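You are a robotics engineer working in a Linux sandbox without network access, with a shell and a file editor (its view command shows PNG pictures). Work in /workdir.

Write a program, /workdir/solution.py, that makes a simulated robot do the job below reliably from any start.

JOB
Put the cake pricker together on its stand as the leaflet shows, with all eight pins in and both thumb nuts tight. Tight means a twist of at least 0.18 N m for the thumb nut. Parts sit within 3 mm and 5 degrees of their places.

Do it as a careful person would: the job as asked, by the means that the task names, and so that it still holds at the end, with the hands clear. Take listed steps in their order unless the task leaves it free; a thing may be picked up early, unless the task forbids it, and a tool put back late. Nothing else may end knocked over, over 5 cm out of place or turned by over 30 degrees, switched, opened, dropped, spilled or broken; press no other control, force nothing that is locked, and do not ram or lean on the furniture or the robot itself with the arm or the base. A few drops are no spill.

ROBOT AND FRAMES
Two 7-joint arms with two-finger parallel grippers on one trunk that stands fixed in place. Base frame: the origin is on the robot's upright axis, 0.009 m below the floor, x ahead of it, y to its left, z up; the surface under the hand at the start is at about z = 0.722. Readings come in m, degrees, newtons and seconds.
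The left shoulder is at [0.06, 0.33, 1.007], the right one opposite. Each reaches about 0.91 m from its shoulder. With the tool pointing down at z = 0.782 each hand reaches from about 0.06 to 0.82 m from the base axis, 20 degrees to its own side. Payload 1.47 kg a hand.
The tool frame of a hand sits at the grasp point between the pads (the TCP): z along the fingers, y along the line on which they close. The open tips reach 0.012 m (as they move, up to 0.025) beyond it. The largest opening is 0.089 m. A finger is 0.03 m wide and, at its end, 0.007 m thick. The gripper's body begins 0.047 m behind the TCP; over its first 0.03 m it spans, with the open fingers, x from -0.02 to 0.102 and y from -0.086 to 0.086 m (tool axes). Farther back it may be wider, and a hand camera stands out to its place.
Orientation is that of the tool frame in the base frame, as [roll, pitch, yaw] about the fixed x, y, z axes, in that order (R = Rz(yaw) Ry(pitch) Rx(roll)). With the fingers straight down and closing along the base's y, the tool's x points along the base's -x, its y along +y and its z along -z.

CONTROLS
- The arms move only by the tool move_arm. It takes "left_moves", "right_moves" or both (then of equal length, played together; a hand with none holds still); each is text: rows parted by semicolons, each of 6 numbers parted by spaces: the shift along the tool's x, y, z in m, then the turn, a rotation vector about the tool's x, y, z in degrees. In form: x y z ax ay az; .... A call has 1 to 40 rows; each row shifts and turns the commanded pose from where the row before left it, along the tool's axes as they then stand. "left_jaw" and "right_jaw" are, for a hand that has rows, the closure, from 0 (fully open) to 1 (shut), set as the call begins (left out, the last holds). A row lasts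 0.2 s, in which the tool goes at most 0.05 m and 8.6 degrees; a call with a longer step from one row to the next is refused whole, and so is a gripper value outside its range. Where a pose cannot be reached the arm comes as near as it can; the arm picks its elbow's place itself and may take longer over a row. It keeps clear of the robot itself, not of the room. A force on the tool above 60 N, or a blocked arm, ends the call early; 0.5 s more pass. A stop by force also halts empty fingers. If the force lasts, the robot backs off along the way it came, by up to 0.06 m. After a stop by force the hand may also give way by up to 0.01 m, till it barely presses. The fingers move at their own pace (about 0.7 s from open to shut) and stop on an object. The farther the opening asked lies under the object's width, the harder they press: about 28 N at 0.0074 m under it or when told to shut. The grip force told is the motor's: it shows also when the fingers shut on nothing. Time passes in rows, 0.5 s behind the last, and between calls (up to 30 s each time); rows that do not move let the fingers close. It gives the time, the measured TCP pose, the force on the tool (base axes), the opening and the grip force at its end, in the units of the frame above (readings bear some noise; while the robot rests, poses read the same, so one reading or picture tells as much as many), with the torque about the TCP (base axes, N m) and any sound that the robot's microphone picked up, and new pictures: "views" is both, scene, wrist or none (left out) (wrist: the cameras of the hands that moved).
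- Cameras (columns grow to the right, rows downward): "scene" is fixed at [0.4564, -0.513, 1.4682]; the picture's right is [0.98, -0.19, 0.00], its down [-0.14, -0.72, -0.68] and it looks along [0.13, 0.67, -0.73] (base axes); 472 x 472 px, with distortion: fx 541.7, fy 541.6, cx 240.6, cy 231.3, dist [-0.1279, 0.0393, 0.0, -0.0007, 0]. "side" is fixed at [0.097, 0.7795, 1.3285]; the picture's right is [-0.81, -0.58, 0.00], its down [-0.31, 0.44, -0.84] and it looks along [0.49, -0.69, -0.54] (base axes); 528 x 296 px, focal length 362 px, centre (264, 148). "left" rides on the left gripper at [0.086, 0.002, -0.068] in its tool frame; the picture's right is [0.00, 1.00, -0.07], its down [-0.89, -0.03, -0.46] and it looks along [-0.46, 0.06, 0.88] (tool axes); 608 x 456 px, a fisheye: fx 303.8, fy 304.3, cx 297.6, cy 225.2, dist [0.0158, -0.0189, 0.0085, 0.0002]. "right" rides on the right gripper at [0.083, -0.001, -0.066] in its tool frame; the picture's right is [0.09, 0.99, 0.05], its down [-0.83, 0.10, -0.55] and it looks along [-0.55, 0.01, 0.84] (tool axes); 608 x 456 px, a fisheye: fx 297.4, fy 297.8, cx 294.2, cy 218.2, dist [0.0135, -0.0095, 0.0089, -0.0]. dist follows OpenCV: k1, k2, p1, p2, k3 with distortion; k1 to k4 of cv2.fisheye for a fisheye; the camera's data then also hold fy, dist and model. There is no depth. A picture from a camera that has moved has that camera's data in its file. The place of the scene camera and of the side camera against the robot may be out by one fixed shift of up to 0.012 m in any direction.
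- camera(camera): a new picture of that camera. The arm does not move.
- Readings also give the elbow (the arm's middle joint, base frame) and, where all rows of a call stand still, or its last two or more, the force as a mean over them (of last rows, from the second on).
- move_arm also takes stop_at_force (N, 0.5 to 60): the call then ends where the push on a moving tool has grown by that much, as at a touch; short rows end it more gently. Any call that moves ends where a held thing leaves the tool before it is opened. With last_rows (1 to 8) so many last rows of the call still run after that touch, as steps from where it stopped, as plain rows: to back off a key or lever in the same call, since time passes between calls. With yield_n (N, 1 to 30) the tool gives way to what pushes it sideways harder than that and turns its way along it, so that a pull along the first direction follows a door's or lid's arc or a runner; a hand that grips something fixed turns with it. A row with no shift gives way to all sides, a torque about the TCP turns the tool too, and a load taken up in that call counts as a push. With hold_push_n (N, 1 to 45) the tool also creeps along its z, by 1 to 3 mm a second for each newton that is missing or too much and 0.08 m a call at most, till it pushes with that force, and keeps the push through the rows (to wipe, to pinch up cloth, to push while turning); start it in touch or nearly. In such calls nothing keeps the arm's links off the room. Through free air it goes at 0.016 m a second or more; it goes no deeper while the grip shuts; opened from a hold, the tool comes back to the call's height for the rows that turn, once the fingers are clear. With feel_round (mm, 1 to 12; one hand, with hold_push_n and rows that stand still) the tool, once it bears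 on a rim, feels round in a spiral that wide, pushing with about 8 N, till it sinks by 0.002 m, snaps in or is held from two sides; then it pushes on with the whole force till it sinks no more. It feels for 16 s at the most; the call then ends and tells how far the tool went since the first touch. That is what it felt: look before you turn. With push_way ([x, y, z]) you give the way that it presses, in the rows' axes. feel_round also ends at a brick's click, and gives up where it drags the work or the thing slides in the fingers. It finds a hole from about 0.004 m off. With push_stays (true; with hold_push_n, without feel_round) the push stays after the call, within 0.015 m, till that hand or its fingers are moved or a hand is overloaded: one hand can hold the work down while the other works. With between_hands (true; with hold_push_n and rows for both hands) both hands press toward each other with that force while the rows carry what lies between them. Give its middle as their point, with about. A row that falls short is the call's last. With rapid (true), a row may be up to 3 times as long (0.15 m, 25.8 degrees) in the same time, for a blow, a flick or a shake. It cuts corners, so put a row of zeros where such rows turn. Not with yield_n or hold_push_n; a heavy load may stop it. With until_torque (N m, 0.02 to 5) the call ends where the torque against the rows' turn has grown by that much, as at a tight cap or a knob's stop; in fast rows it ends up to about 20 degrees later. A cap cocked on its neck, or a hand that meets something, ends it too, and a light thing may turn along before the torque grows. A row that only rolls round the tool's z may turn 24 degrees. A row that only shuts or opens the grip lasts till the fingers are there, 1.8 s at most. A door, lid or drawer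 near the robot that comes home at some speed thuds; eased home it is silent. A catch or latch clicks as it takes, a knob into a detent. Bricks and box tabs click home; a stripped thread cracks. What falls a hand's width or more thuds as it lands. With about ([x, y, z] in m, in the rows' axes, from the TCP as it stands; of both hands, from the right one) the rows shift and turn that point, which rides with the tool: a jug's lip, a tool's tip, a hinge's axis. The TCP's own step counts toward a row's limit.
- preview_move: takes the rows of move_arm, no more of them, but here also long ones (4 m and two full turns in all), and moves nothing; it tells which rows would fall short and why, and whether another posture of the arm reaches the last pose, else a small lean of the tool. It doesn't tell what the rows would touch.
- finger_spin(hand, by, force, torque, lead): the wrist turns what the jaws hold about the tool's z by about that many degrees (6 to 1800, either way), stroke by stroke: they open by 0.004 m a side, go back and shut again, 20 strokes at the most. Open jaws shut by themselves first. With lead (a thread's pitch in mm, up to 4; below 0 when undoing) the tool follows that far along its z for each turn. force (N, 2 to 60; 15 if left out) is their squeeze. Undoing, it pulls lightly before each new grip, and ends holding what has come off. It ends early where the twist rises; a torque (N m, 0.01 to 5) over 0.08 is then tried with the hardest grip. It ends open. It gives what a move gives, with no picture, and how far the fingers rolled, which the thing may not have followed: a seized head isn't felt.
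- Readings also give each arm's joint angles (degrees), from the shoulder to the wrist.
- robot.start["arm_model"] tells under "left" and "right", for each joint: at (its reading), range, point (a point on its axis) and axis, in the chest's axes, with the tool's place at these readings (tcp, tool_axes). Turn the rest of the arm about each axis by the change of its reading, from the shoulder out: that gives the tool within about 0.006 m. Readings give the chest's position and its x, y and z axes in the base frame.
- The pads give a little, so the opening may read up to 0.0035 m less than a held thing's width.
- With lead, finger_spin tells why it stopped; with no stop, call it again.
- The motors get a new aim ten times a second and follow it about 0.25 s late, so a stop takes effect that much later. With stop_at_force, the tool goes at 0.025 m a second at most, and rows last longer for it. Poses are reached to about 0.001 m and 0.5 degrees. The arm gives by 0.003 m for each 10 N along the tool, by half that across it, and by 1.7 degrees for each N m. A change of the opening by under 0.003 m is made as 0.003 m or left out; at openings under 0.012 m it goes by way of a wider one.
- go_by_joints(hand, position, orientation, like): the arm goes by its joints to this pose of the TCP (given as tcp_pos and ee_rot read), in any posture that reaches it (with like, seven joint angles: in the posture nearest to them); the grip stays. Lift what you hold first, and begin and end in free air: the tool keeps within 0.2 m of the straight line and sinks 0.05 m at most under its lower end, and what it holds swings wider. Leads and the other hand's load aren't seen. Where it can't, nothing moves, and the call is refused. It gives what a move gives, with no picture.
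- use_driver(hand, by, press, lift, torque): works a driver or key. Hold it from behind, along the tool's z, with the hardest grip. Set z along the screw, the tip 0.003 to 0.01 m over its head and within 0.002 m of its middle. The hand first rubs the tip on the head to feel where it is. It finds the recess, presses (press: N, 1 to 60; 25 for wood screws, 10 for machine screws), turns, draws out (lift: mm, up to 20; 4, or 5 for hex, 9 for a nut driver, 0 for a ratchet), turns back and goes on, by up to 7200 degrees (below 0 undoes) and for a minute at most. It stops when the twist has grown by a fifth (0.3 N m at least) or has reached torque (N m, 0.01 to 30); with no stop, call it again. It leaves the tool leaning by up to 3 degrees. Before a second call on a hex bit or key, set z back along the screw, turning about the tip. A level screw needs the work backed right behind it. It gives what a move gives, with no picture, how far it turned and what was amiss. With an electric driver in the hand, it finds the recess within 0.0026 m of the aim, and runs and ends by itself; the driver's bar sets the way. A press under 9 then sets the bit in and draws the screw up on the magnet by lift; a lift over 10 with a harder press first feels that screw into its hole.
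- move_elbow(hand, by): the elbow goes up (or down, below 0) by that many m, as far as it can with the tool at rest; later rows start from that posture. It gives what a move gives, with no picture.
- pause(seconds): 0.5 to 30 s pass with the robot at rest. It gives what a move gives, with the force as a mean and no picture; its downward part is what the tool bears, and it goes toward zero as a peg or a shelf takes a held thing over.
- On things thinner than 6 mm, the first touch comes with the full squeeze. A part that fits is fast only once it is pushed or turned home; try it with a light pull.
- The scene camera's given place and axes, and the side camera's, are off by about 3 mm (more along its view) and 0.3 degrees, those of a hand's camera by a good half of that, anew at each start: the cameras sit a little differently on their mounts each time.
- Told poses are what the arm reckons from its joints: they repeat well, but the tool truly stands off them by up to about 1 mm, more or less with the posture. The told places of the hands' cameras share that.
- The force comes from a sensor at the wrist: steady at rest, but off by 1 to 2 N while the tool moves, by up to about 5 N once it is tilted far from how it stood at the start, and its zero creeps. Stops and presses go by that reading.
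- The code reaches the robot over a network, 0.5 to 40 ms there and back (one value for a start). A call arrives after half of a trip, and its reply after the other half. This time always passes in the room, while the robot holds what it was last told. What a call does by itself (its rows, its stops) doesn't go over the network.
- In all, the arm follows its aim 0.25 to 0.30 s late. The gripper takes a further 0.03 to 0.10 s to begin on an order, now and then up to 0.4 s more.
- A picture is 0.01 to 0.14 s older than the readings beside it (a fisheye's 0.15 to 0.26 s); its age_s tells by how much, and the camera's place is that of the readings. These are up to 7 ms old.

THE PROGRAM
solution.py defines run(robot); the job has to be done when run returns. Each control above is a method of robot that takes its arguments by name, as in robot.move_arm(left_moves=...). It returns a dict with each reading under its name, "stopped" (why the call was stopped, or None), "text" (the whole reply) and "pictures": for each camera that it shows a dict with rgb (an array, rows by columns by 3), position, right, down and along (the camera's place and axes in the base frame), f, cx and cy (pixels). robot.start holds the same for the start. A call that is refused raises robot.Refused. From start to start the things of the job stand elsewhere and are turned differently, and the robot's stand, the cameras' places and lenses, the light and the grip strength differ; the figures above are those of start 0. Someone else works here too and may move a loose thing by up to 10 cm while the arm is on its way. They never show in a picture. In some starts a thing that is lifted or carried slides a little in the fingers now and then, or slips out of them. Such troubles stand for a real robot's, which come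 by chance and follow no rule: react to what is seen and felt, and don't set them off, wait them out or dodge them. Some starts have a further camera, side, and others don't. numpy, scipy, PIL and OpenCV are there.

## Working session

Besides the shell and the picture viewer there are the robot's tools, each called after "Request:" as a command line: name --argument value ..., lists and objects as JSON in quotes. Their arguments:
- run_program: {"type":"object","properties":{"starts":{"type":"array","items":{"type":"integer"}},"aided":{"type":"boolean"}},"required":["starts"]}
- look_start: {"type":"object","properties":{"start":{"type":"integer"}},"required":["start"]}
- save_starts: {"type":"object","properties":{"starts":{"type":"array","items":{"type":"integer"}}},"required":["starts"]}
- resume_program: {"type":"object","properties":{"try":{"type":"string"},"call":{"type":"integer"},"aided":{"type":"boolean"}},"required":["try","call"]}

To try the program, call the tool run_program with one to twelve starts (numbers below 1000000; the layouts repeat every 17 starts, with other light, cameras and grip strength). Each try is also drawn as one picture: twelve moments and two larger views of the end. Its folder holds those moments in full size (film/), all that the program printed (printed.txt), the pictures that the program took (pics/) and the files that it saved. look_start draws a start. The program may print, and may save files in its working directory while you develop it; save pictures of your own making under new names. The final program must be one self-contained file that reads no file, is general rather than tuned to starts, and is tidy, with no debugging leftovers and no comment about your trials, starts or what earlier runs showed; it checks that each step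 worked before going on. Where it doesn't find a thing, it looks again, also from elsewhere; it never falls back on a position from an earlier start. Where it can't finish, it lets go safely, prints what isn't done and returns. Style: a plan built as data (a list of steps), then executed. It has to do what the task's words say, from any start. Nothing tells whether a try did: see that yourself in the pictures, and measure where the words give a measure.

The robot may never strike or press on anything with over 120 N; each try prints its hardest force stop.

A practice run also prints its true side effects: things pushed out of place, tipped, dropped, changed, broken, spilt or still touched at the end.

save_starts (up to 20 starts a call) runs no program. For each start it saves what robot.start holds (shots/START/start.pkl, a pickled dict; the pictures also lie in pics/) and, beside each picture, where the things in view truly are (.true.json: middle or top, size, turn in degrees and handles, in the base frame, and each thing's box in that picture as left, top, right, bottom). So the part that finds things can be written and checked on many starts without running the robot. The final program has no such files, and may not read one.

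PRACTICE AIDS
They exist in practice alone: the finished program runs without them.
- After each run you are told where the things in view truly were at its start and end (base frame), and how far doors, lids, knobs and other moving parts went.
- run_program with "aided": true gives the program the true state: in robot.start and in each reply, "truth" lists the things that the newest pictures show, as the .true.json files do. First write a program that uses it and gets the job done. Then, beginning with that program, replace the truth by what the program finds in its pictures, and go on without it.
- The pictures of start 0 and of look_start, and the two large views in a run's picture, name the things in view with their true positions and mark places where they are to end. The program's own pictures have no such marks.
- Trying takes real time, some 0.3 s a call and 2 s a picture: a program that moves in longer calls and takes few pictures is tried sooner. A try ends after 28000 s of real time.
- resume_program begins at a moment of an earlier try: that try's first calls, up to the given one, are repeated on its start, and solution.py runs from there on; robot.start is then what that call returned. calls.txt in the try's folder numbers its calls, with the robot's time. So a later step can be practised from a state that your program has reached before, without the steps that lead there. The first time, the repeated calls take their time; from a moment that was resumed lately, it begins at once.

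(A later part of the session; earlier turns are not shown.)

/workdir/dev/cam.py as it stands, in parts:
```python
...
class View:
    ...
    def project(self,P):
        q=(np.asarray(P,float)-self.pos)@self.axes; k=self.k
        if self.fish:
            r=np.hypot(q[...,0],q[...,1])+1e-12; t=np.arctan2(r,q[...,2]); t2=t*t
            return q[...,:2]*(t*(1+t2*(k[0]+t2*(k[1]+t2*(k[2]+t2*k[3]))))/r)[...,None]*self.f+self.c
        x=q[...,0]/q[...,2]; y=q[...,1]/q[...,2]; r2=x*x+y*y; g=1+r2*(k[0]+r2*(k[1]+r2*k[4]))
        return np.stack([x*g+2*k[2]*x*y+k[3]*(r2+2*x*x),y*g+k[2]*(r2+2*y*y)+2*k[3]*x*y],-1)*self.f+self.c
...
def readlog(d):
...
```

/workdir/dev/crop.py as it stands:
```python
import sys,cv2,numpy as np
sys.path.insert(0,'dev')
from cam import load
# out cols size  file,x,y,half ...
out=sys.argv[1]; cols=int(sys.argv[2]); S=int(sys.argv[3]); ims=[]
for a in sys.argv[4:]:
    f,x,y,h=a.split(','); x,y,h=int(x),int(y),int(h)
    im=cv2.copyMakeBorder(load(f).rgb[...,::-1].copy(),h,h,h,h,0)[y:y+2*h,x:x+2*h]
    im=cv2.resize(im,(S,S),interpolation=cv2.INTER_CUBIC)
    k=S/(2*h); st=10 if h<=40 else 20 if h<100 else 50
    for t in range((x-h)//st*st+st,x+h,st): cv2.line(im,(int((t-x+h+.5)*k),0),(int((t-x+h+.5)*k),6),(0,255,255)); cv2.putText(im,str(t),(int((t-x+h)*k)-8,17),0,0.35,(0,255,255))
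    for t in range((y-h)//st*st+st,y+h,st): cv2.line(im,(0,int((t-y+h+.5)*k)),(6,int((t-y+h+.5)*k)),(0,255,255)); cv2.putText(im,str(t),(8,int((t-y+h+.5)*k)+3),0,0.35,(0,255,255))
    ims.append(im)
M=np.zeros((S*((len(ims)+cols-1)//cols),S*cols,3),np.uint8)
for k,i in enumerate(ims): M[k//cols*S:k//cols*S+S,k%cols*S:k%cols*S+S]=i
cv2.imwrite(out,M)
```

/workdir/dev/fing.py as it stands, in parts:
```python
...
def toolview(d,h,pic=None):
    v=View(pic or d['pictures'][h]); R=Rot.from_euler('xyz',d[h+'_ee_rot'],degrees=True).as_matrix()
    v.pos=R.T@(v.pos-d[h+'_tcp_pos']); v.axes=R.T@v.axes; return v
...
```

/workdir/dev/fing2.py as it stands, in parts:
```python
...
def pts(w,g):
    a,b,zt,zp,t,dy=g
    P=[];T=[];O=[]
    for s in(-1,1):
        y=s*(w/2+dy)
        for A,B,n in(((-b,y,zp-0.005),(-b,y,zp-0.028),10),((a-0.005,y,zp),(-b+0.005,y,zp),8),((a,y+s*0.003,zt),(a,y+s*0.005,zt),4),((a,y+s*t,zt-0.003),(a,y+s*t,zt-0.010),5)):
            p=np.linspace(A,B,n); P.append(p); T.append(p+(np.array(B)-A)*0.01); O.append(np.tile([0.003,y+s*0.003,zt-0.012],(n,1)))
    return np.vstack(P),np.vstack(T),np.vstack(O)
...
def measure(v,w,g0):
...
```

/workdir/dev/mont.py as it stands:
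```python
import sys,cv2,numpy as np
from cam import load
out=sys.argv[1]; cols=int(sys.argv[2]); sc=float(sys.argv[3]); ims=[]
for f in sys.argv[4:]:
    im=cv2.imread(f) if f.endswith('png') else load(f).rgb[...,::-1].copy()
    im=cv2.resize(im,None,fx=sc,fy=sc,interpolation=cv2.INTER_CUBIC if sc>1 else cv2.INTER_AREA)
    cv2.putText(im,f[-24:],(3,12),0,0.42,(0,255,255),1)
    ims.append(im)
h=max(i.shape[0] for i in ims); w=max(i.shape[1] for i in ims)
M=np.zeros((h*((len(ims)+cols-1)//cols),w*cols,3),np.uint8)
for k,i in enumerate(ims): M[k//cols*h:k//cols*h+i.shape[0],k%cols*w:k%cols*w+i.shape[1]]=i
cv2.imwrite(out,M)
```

View /workdir/pics/a.png

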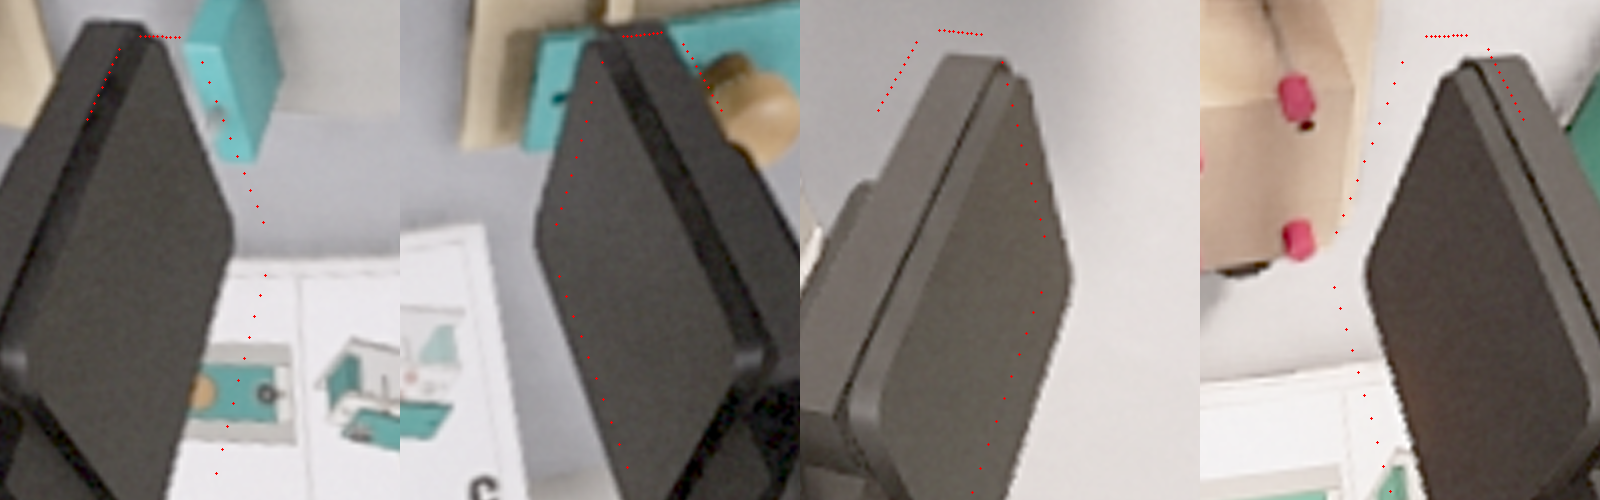

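```bash
cd /workdir; python3 dev/mont.py pics/a.png 3 1 5_11:{1,2,4,13,15,42} 5_3:{1,13,42}; python3 - <<'E'
import sys; sys.path.insert(0,'dev')
from cam import *
from scipy.spatial.transform import Rotation as Rot
np.set_printoptions(precision=2,suppress=True,linewidth=170)
L=readlog('5_0'); h='left'
pose=lambda r:(np.array(r[h+'_tcp_pos']),Rot.from_euler('xyz',r[h+'_ee_rot'],degrees=True))
p,R=pose(L[0][2])
for i,(n,a,r) in enumerate(L[:29]):
    if h+'_moves' in a:
        for row in a[h+'_moves'].split(';'):
            v=np.array(row.split(),float); p=p+R.apply(v[:3]); R=R*Rot.from_rotvec(v[3:],degrees=True)
        q,S=pose(r)
        if r['stopped']: p[2]=q[2]
        print(i,(q-p)*1000,(S*R.inv()).as_rotvec(degrees=True),r[h+'_elbow'])
for s,z in(('0',.722),('11',.701),('3',.788)):
    L=readlog('5_'+s); print([round((L[i][2]['left_tcp_pos'][2]-z)*1000,1) for i in range(20,41,4)])
E
```

```text
2 [-0.6  0.3 -0. ] [-0.09  0.2   0.15] [0.096, 0.356, 1.3009]
4 [-0.58  0.06 -0.15] [ 0.13 -0.04  0.  ] [0.063, 0.359, 1.3029]
6 [-0.34  0.1  -0.09] [ 0.04 -0.08  0.1 ] [0.243, 0.2792, 1.2361]
7 [-0.45  0.12  0.16] [0.01 0.02 0.1 ] [0.23, 0.2511, 1.2379]
8 [-0.74 -0.43  0.67] [-0.29 -0.18  0.2 ] [0.2151, 0.1921, 1.2199]
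9 [-0.41 -0.22  0.42] [ 0.15 -0.13  0.  ] [0.229, 0.1488, 1.1719]
10 [-0.5   0.21  0.92] [ 0.12 -0.41  0.  ] [0.261, 0.1511, 1.134]
11 [-0.26 -0.21  1.16] [-0.13 -0.11  0.1 ] [0.114, 0.0731, 1.148]
12 [-0.75 -0.12  0.43] [-0.13 -0.24  0.15] [0.2521, 0.2262, 1.2101]
13 [ 0.02 -0.27  0.98] [-0.13 -0.24 -0.05] [0.066, 0.0521, 1.112]
14 [-0.18 -0.11  0.89] [ 0.16 -0.14 -0.07] [0.1561, 0.0701, 1.1161]
15 [-0.38 -0.63  0.81] [-0.14 -0.24 -0.07] [0.2203, 0.1171, 1.14]
16 [-0.13  0.23  1.02] [-0.04 -0.04  0.03] [0.042, 0.0539, 1.117]
17 [-0.03 -0.37  1.32] [-0.04 -0.04  0.03] [0.039, 0.0561, 1.121]
18 [0.07 0.33 0.62] [ 0.06 -0.04  0.13] [0.0412, 0.0549, 1.119]
19 [0.4  0.76 0.  ] [ 0.06 -0.04  0.13] [0.0491, 0.052, 1.113]
20 [0.4  0.76 0.  ] [ 0.06 -0.04  0.13] [0.0491, 0.052, 1.113]
21 [-0.02  0.33 -0.1 ] [ 0.16 -0.04  0.23] [0.0399, 0.058, 1.126]
22 [-0.22  0.75  0.  ] [ 0.26 -0.04  0.33] [0.0421, 0.0569, 1.1251]
23 [0.19 1.41 0.  ] [ 0.26 -0.04  0.33] [0.0471, 0.055, 1.1208]
24 [0.09 1.51 0.  ] [ 0.26 -0.04  0.43] [0.0471, 0.055, 1.1208]
25 [-0.41  0.92 -0.  ] [ 0.26 -0.04  0.43] [0.0401, 0.059, 1.129]
26 [-0.01  1.45 -0.2 ] [ 0.26 -0.04 -0.07] [0.043, 0.0589, 1.1281]
27 [0.3 2.4 0. ] [ 0.36 -0.04 -0.37] [0.0469, 0.057, 1.1259]
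28 [0.3 2.4 0. ] [ 0.36 -0.04 -0.27] [0.0469, 0.057, 1.1259]
[12.6, 22.3, 25.4, 25.4, 29.3, 29.5]
[12.2, 22.2, 25.2, 25.3, 29.0, 29.2]
[12.9, 22.5, 25.5, 25.5, 29.5, 29.5]
```

View /workdir/pics/a.png

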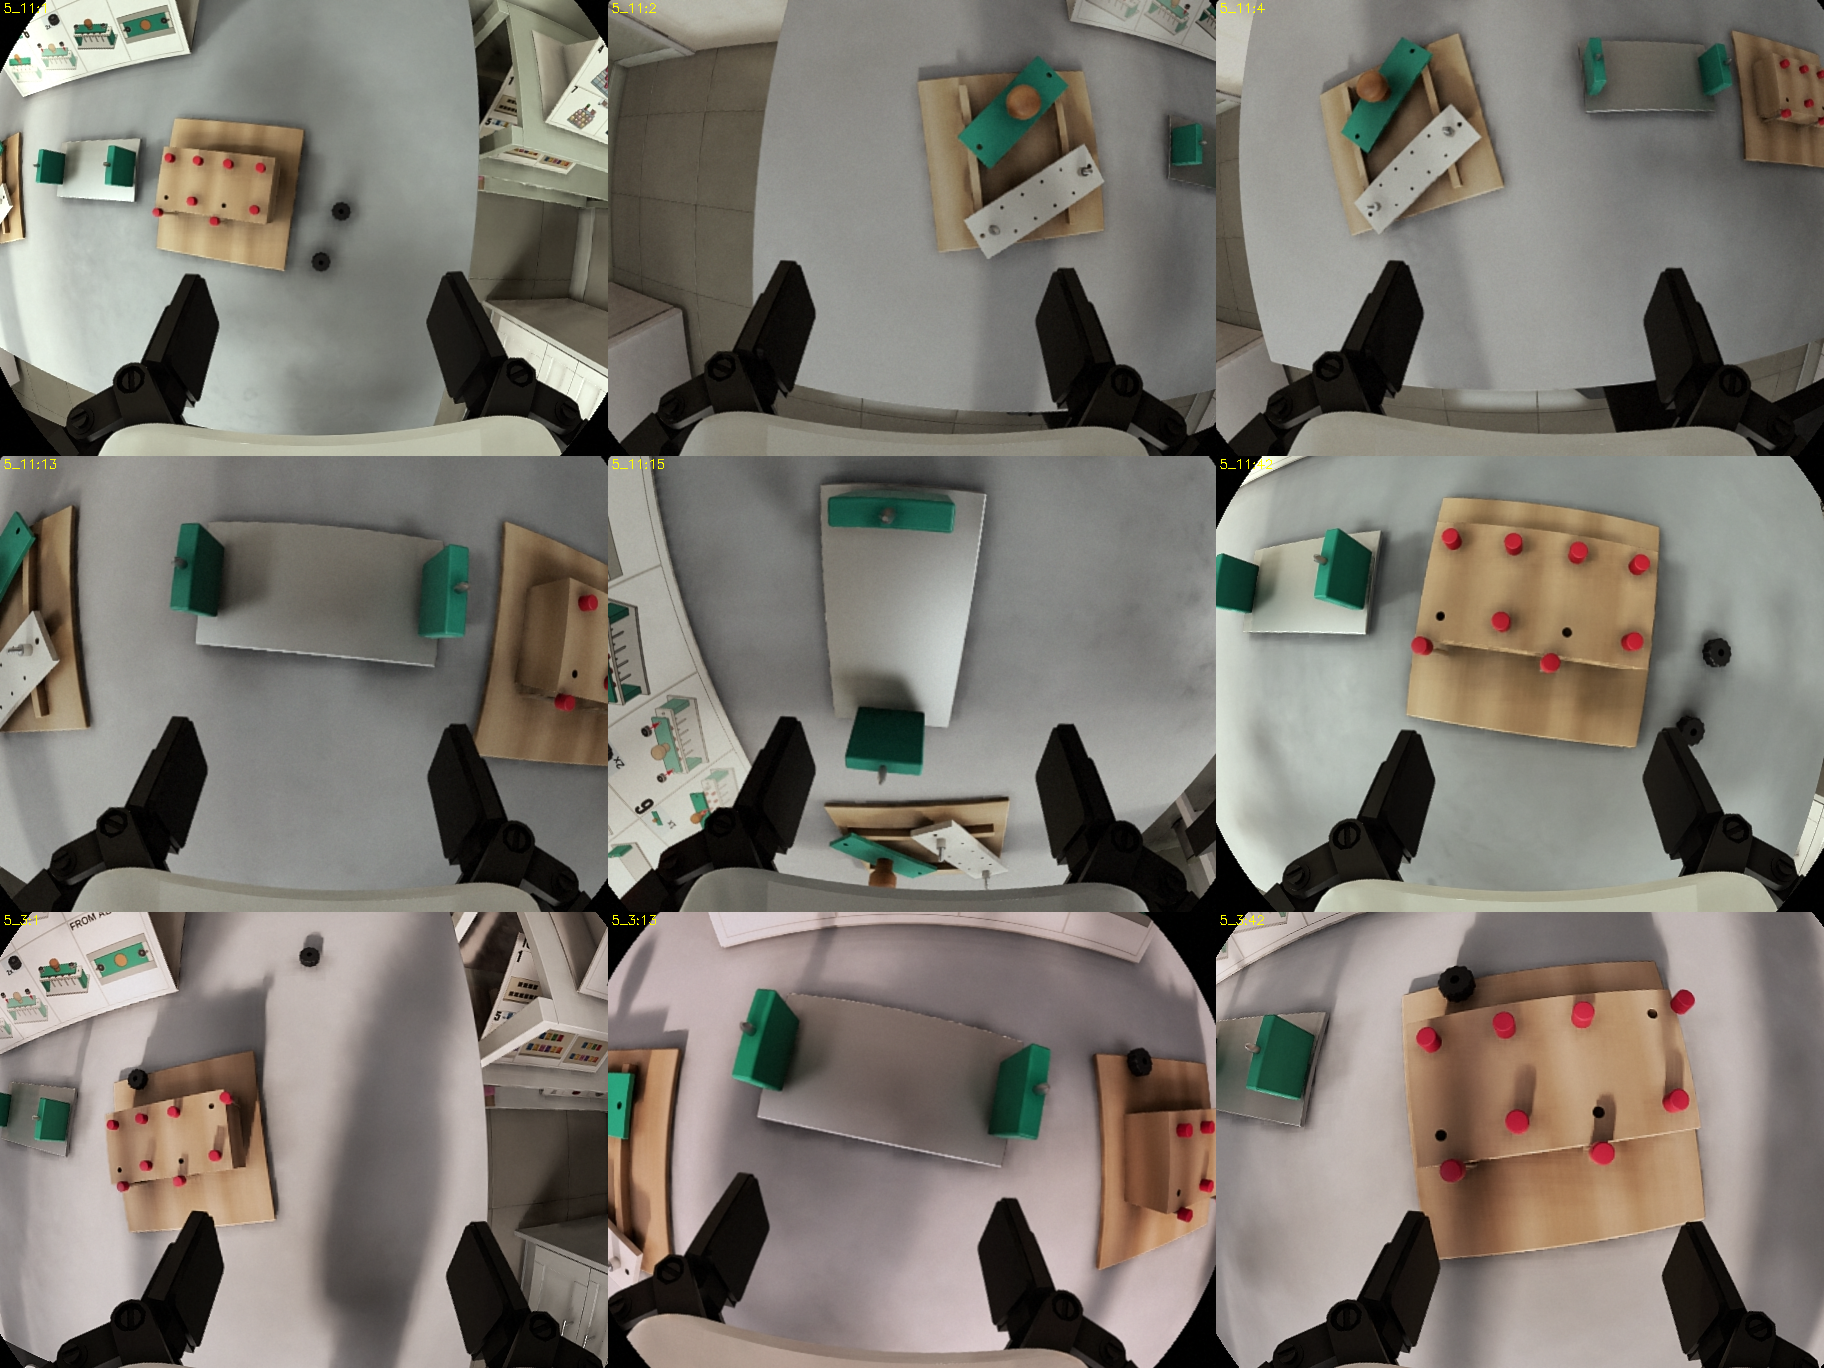

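```bash
cd /workdir; cat > dev/ba.py <<'E'
import sys
src=open('dev/fing2.py').read().split('g0=np.array')[0]; exec(src)
from cam import *
g0=np.array([16.85,13.14,9.01,9.92,6.94,-0.31])/1000
def spots(v):
    g=cv2.GaussianBlur(v.rgb.astype(np.float32).mean(2),(0,0),0.6)
    c=cv2.morphologyEx(g,cv2.MORPH_CLOSE,cv2.getStructuringElement(cv2.MORPH_ELLIPSE,(19,19)))
    d=(c-g)/(c+10); w=np.clip((d-0.15)/0.25,0,1); lab,n=ndimage.label(w>0)
    idx=np.arange(1,n+1); a=ndimage.sum(w,lab,idx); idx=idx[(a>5)&(a<200)]
    return np.array(ndimage.center_of_mass(w,lab,idx))[:,::-1]
M=np.array([(x,y,0) for y in(-17,17) for x in(-45,-15,15,45)])/1000
for s in('0','11','3'):
    L=readlog('5_'+s); t=[t for t in L[0][2]['truth'] if t['name']=='pin plate'][0]
    z=t['foot_top_z'][0]+0.005; sc=t['size'][0]/0.184
    P=Rot.from_euler('z',t['yaw'],degrees=True).apply(M*sc)+[*t['centre'][:2],z]
    obs=[];F=[]
    for i in range(6,13):
        r=L[i][2]; v=View(r['pictures']['left']); R=Rot.from_euler('xyz',r['left_ee_rot'],degrees=True).as_matrix()
        sp=spots(v); D=np.linalg.norm(v.project(P)[:,None]-sp,axis=2); obs.append((v,R,sp[D.argmin(1)],D.min(1)<12))
        tv=toolview(r,'left'); F.append((tv,)+measure(tv,0.0888,g0))
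    df=least_squares(lambda d:np.concatenate([(((v.project(pts(0.0888,g0)[0]-d)-q)*n).sum(1))[ok] for v,q,n,ok,_ in F]),F[0][-1],loss='soft_l1',f_scale=0.4,x_scale=1e-3).x
    def res(x):
        out=[]; Q=Rot.from_euler('z',x[9]).apply(M*x[10])+x[6:9]
        for k,(v,R,q,ok) in enumerate(obs):
            w=copy.copy(v); e=x[11+6*k:17+6*k]; w.pos=v.pos+R@x[:3]+e[:3]; w.axes=Rot.from_rotvec(R@x[3:6]+e[3:]).as_matrix()@v.axes
            out+=[((w.project(Q)-q)[ok]/0.15).ravel(),e[:3]/0.0002,e[3:]/0.0005]
        return np.concatenate(out)
    x0=np.r_[np.zeros(6),t['centre'][:2],z,np.radians(t['yaw']),sc,np.zeros(42)]
    r=least_squares(res,x0,x_scale=1e-3,loss='soft_l1'); x=r.x
    print(s,'BA',x[:3]*1000,np.degrees(x[3:6]),'finger',df*1000,'diff',(x[:3]-df)*1000,'plate',(x[6:9]-x0[6:9])*1000,round(x[10]/sc,4),'cost',round(r.cost,1),'sd',np.sqrt(np.diag(np.linalg.inv(r.jac.T@r.jac)))[:3]*1000)
    print('   at finger',(x[:3]+np.cross(x[3:6],[-0.085,0,0.07])-df)*1000)
E
python3 dev/ba.py; python3 dev/crop.py pics/a.png 3 500 5_11:13,200,112,55 5_11:15,283,60,75 5_3:42,390,225,40  5_3:43,304,170,170 5_11:44,304,170,170 5_11:30,304,300,156
```

```text
0 BA [-8.3   1.92 19.88] [-0.31  0.09  0.23] finger [-1.88  2.93 -1.28] diff [-6.43 -1.01 21.16] plate [-0.2  -0.65  2.58] 0.877 cost 19.6 sd [ 4.76  0.49 17.21]
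   at finger [-6.32 -0.97 21.3 ]
11 BA [-11.92   2.33  30.73] [-0.2   0.16  0.08] finger [-1.58  3.11 -1.13] diff [-10.34  -0.78  31.86] plate [0.21 0.88 3.01] 0.8152 cost 24.4 sd [ 6.78  0.36 21.95]
   at finger [-10.14  -0.66  32.1 ]
3 BA [-7.74  1.3  18.79] [-0.23 -0.09 -0.03] finger [-2.33  1.85 -0.07] diff [-5.42 -0.55 18.85] plate [-0.47  0.16  3.34] 0.888 cost 28.4 sd [ 3.72  0.36 13.85]
   at finger [-5.52 -0.22 18.72]
```

View /workdir/pics/a.png

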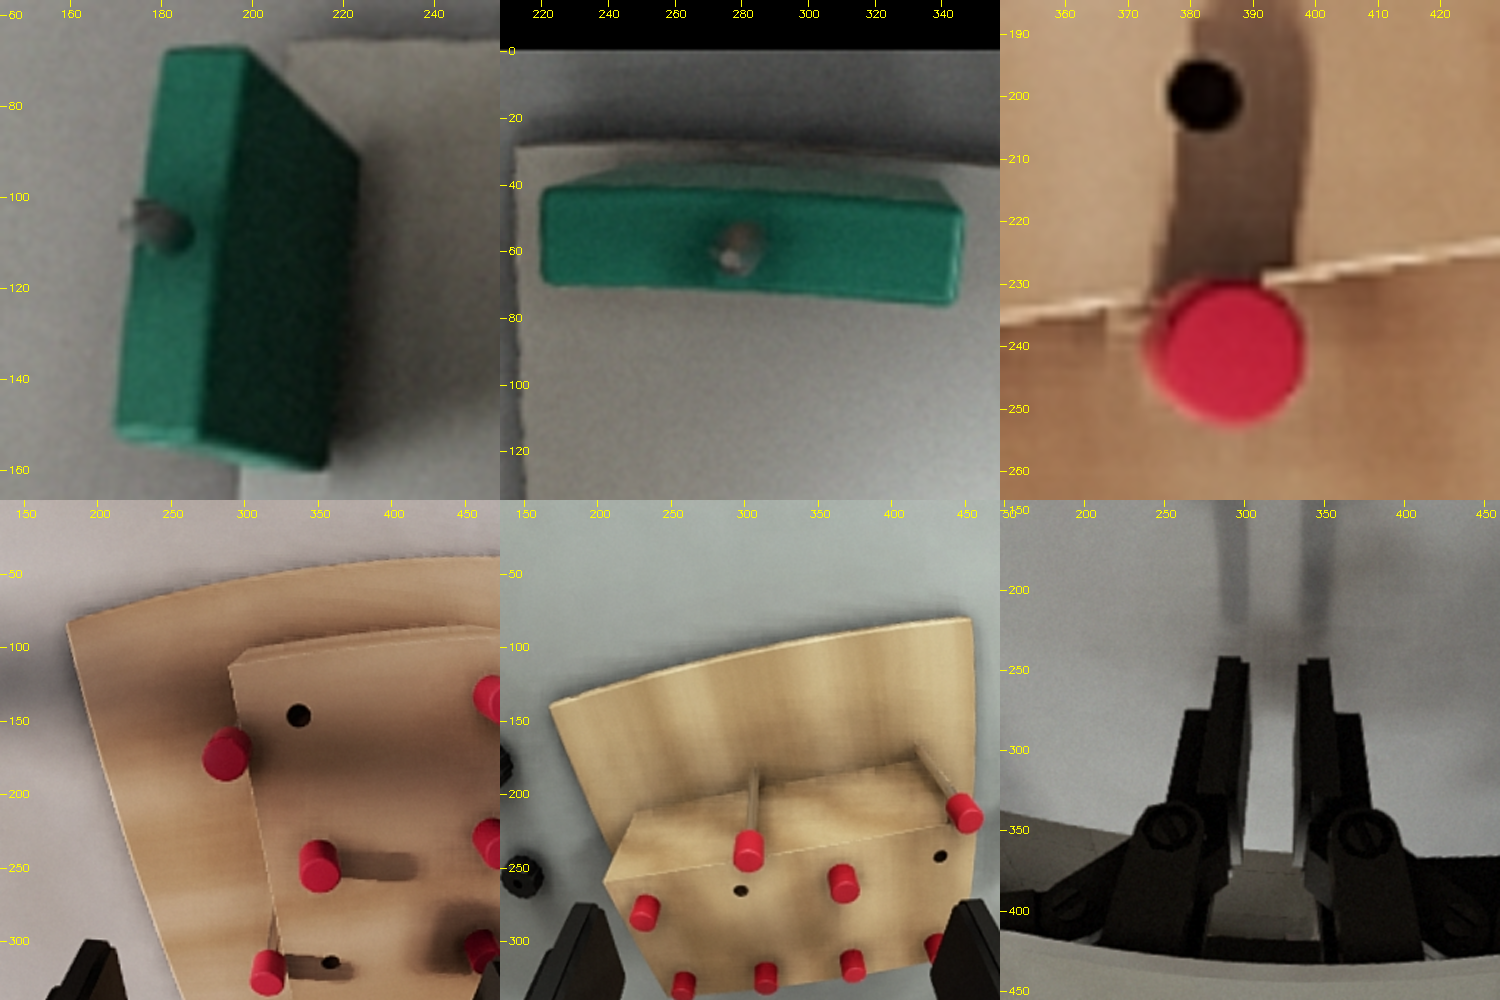

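```bash
cd /workdir; sed -i 's/for i in range(6,13):/for i in [2,4]+list(range(6,13)):/; s/D.min(1)<12/D.min(1)<(12 if i>5 else 6)/' dev/ba.py; python3 dev/ba.py;  sed -i 's/        return np.concatenate(out)$/        return np.concatenate(out+[[(x[10]\/sc-1)\/0.002]])/' dev/ba.py; python3 dev/ba.py
```

```text
Traceback (most recent call last):
  File "/workdir/dev/ba.py", line 29, in <module>
    r=least_squares(res,x0,x_scale=1e-3,loss='soft_l1'); x=r.x
  File "/workdir/dev/ba.py", line 25, in res
    w=copy.copy(v); e=x[11+6*k:17+6*k]; w.pos=v.pos+R@x[:3]+e[:3]; w.axes=Rot.from_rotvec(R@x[3:6]+e[3:]).as_matrix()@v.axes
                                              ~~~~~~~~~~~~~^~~~~~
ValueError: operands could not be broadcast together with shapes (3,) (0,) 
Traceback (most recent call last):
  File "/workdir/dev/ba.py", line 29, in <module>
    r=least_squares(res,x0,x_scale=1e-3,loss='soft_l1'); x=r.x
  File "/workdir/dev/ba.py", line 25, in res
    w=copy.copy(v); e=x[11+6*k:17+6*k]; w.pos=v.pos+R@x[:3]+e[:3]; w.axes=Rot.from_rotvec(R@x[3:6]+e[3:]).as_matrix()@v.axes
                                              ~~~~~~~~~~~~~^~~~~~
ValueError: operands could not be broadcast together with shapes (3,) (0,) 
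```

```bash
cd /workdir; sed -i 's/np.zeros(42)/np.zeros(54)/' dev/ba.py; python3 dev/ba.py 2>&1 | tail -6;  sed -i 's/-1)\/0.002/-1)\/2/' dev/ba.py; python3 dev/ba.py 2>&1 | tail -6
```

```text
0 BA [-1.8   2.54 -1.58] [-0.15 -0.13 -0.12] finger [-1.91  2.94 -1.3 ] diff [ 0.12 -0.4  -0.28] plate [-0.23 -0.74  2.92] 1.0009 cost 25.4 sd [0.26 0.24 0.57]
   at finger [-0.04 -0.04 -0.47]
11 BA [-1.83  2.71 -1.22] [-0.04  0.03 -0.22] finger [-1.56  3.05 -1.16] diff [-0.27 -0.34 -0.06] plate [0.22 0.98 3.43] 1.0009 cost 33.5 sd [0.28 0.24 0.62]
   at finger [-0.24  0.02 -0.01]
3 BA [-2.56  1.75  0.05] [-0.16 -0.18  0.03] finger [-2.25  1.88 -0.08] diff [-0.31 -0.12  0.12] plate [-0.49  0.21  3.41] 1.0005 cost 31.7 sd [0.23 0.31 0.49]
   at finger [-0.53  0.02 -0.14]
0 BA [-1.78  2.52 -1.72] [-0.16 -0.11 -0.12] finger [-1.91  2.94 -1.3 ] diff [ 0.13 -0.43 -0.42] plate [-0.23 -0.74  2.88] 1.0019 cost 25.2 sd [0.25 0.25 0.61]
   at finger [-0.01 -0.05 -0.59]
11 BA [-1.8   2.7  -1.39] [-0.04  0.04 -0.22] finger [-1.56  3.05 -1.16] diff [-0.24 -0.35 -0.22] plate [0.22 0.98 3.41] 1.0019 cost 33.2 sd [0.28 0.25 0.67]
   at finger [-0.2   0.02 -0.17]
3 BA [-2.55  1.75 -0.06] [-0.16 -0.17  0.03] finger [-2.25  1.88 -0.08] diff [-0.3  -0.12  0.02] plate [-0.49  0.21  3.39] 1.0012 cost 31.6 sd [0.23 0.31 0.57]
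   at finger [-0.51  0.03 -0.23]
```

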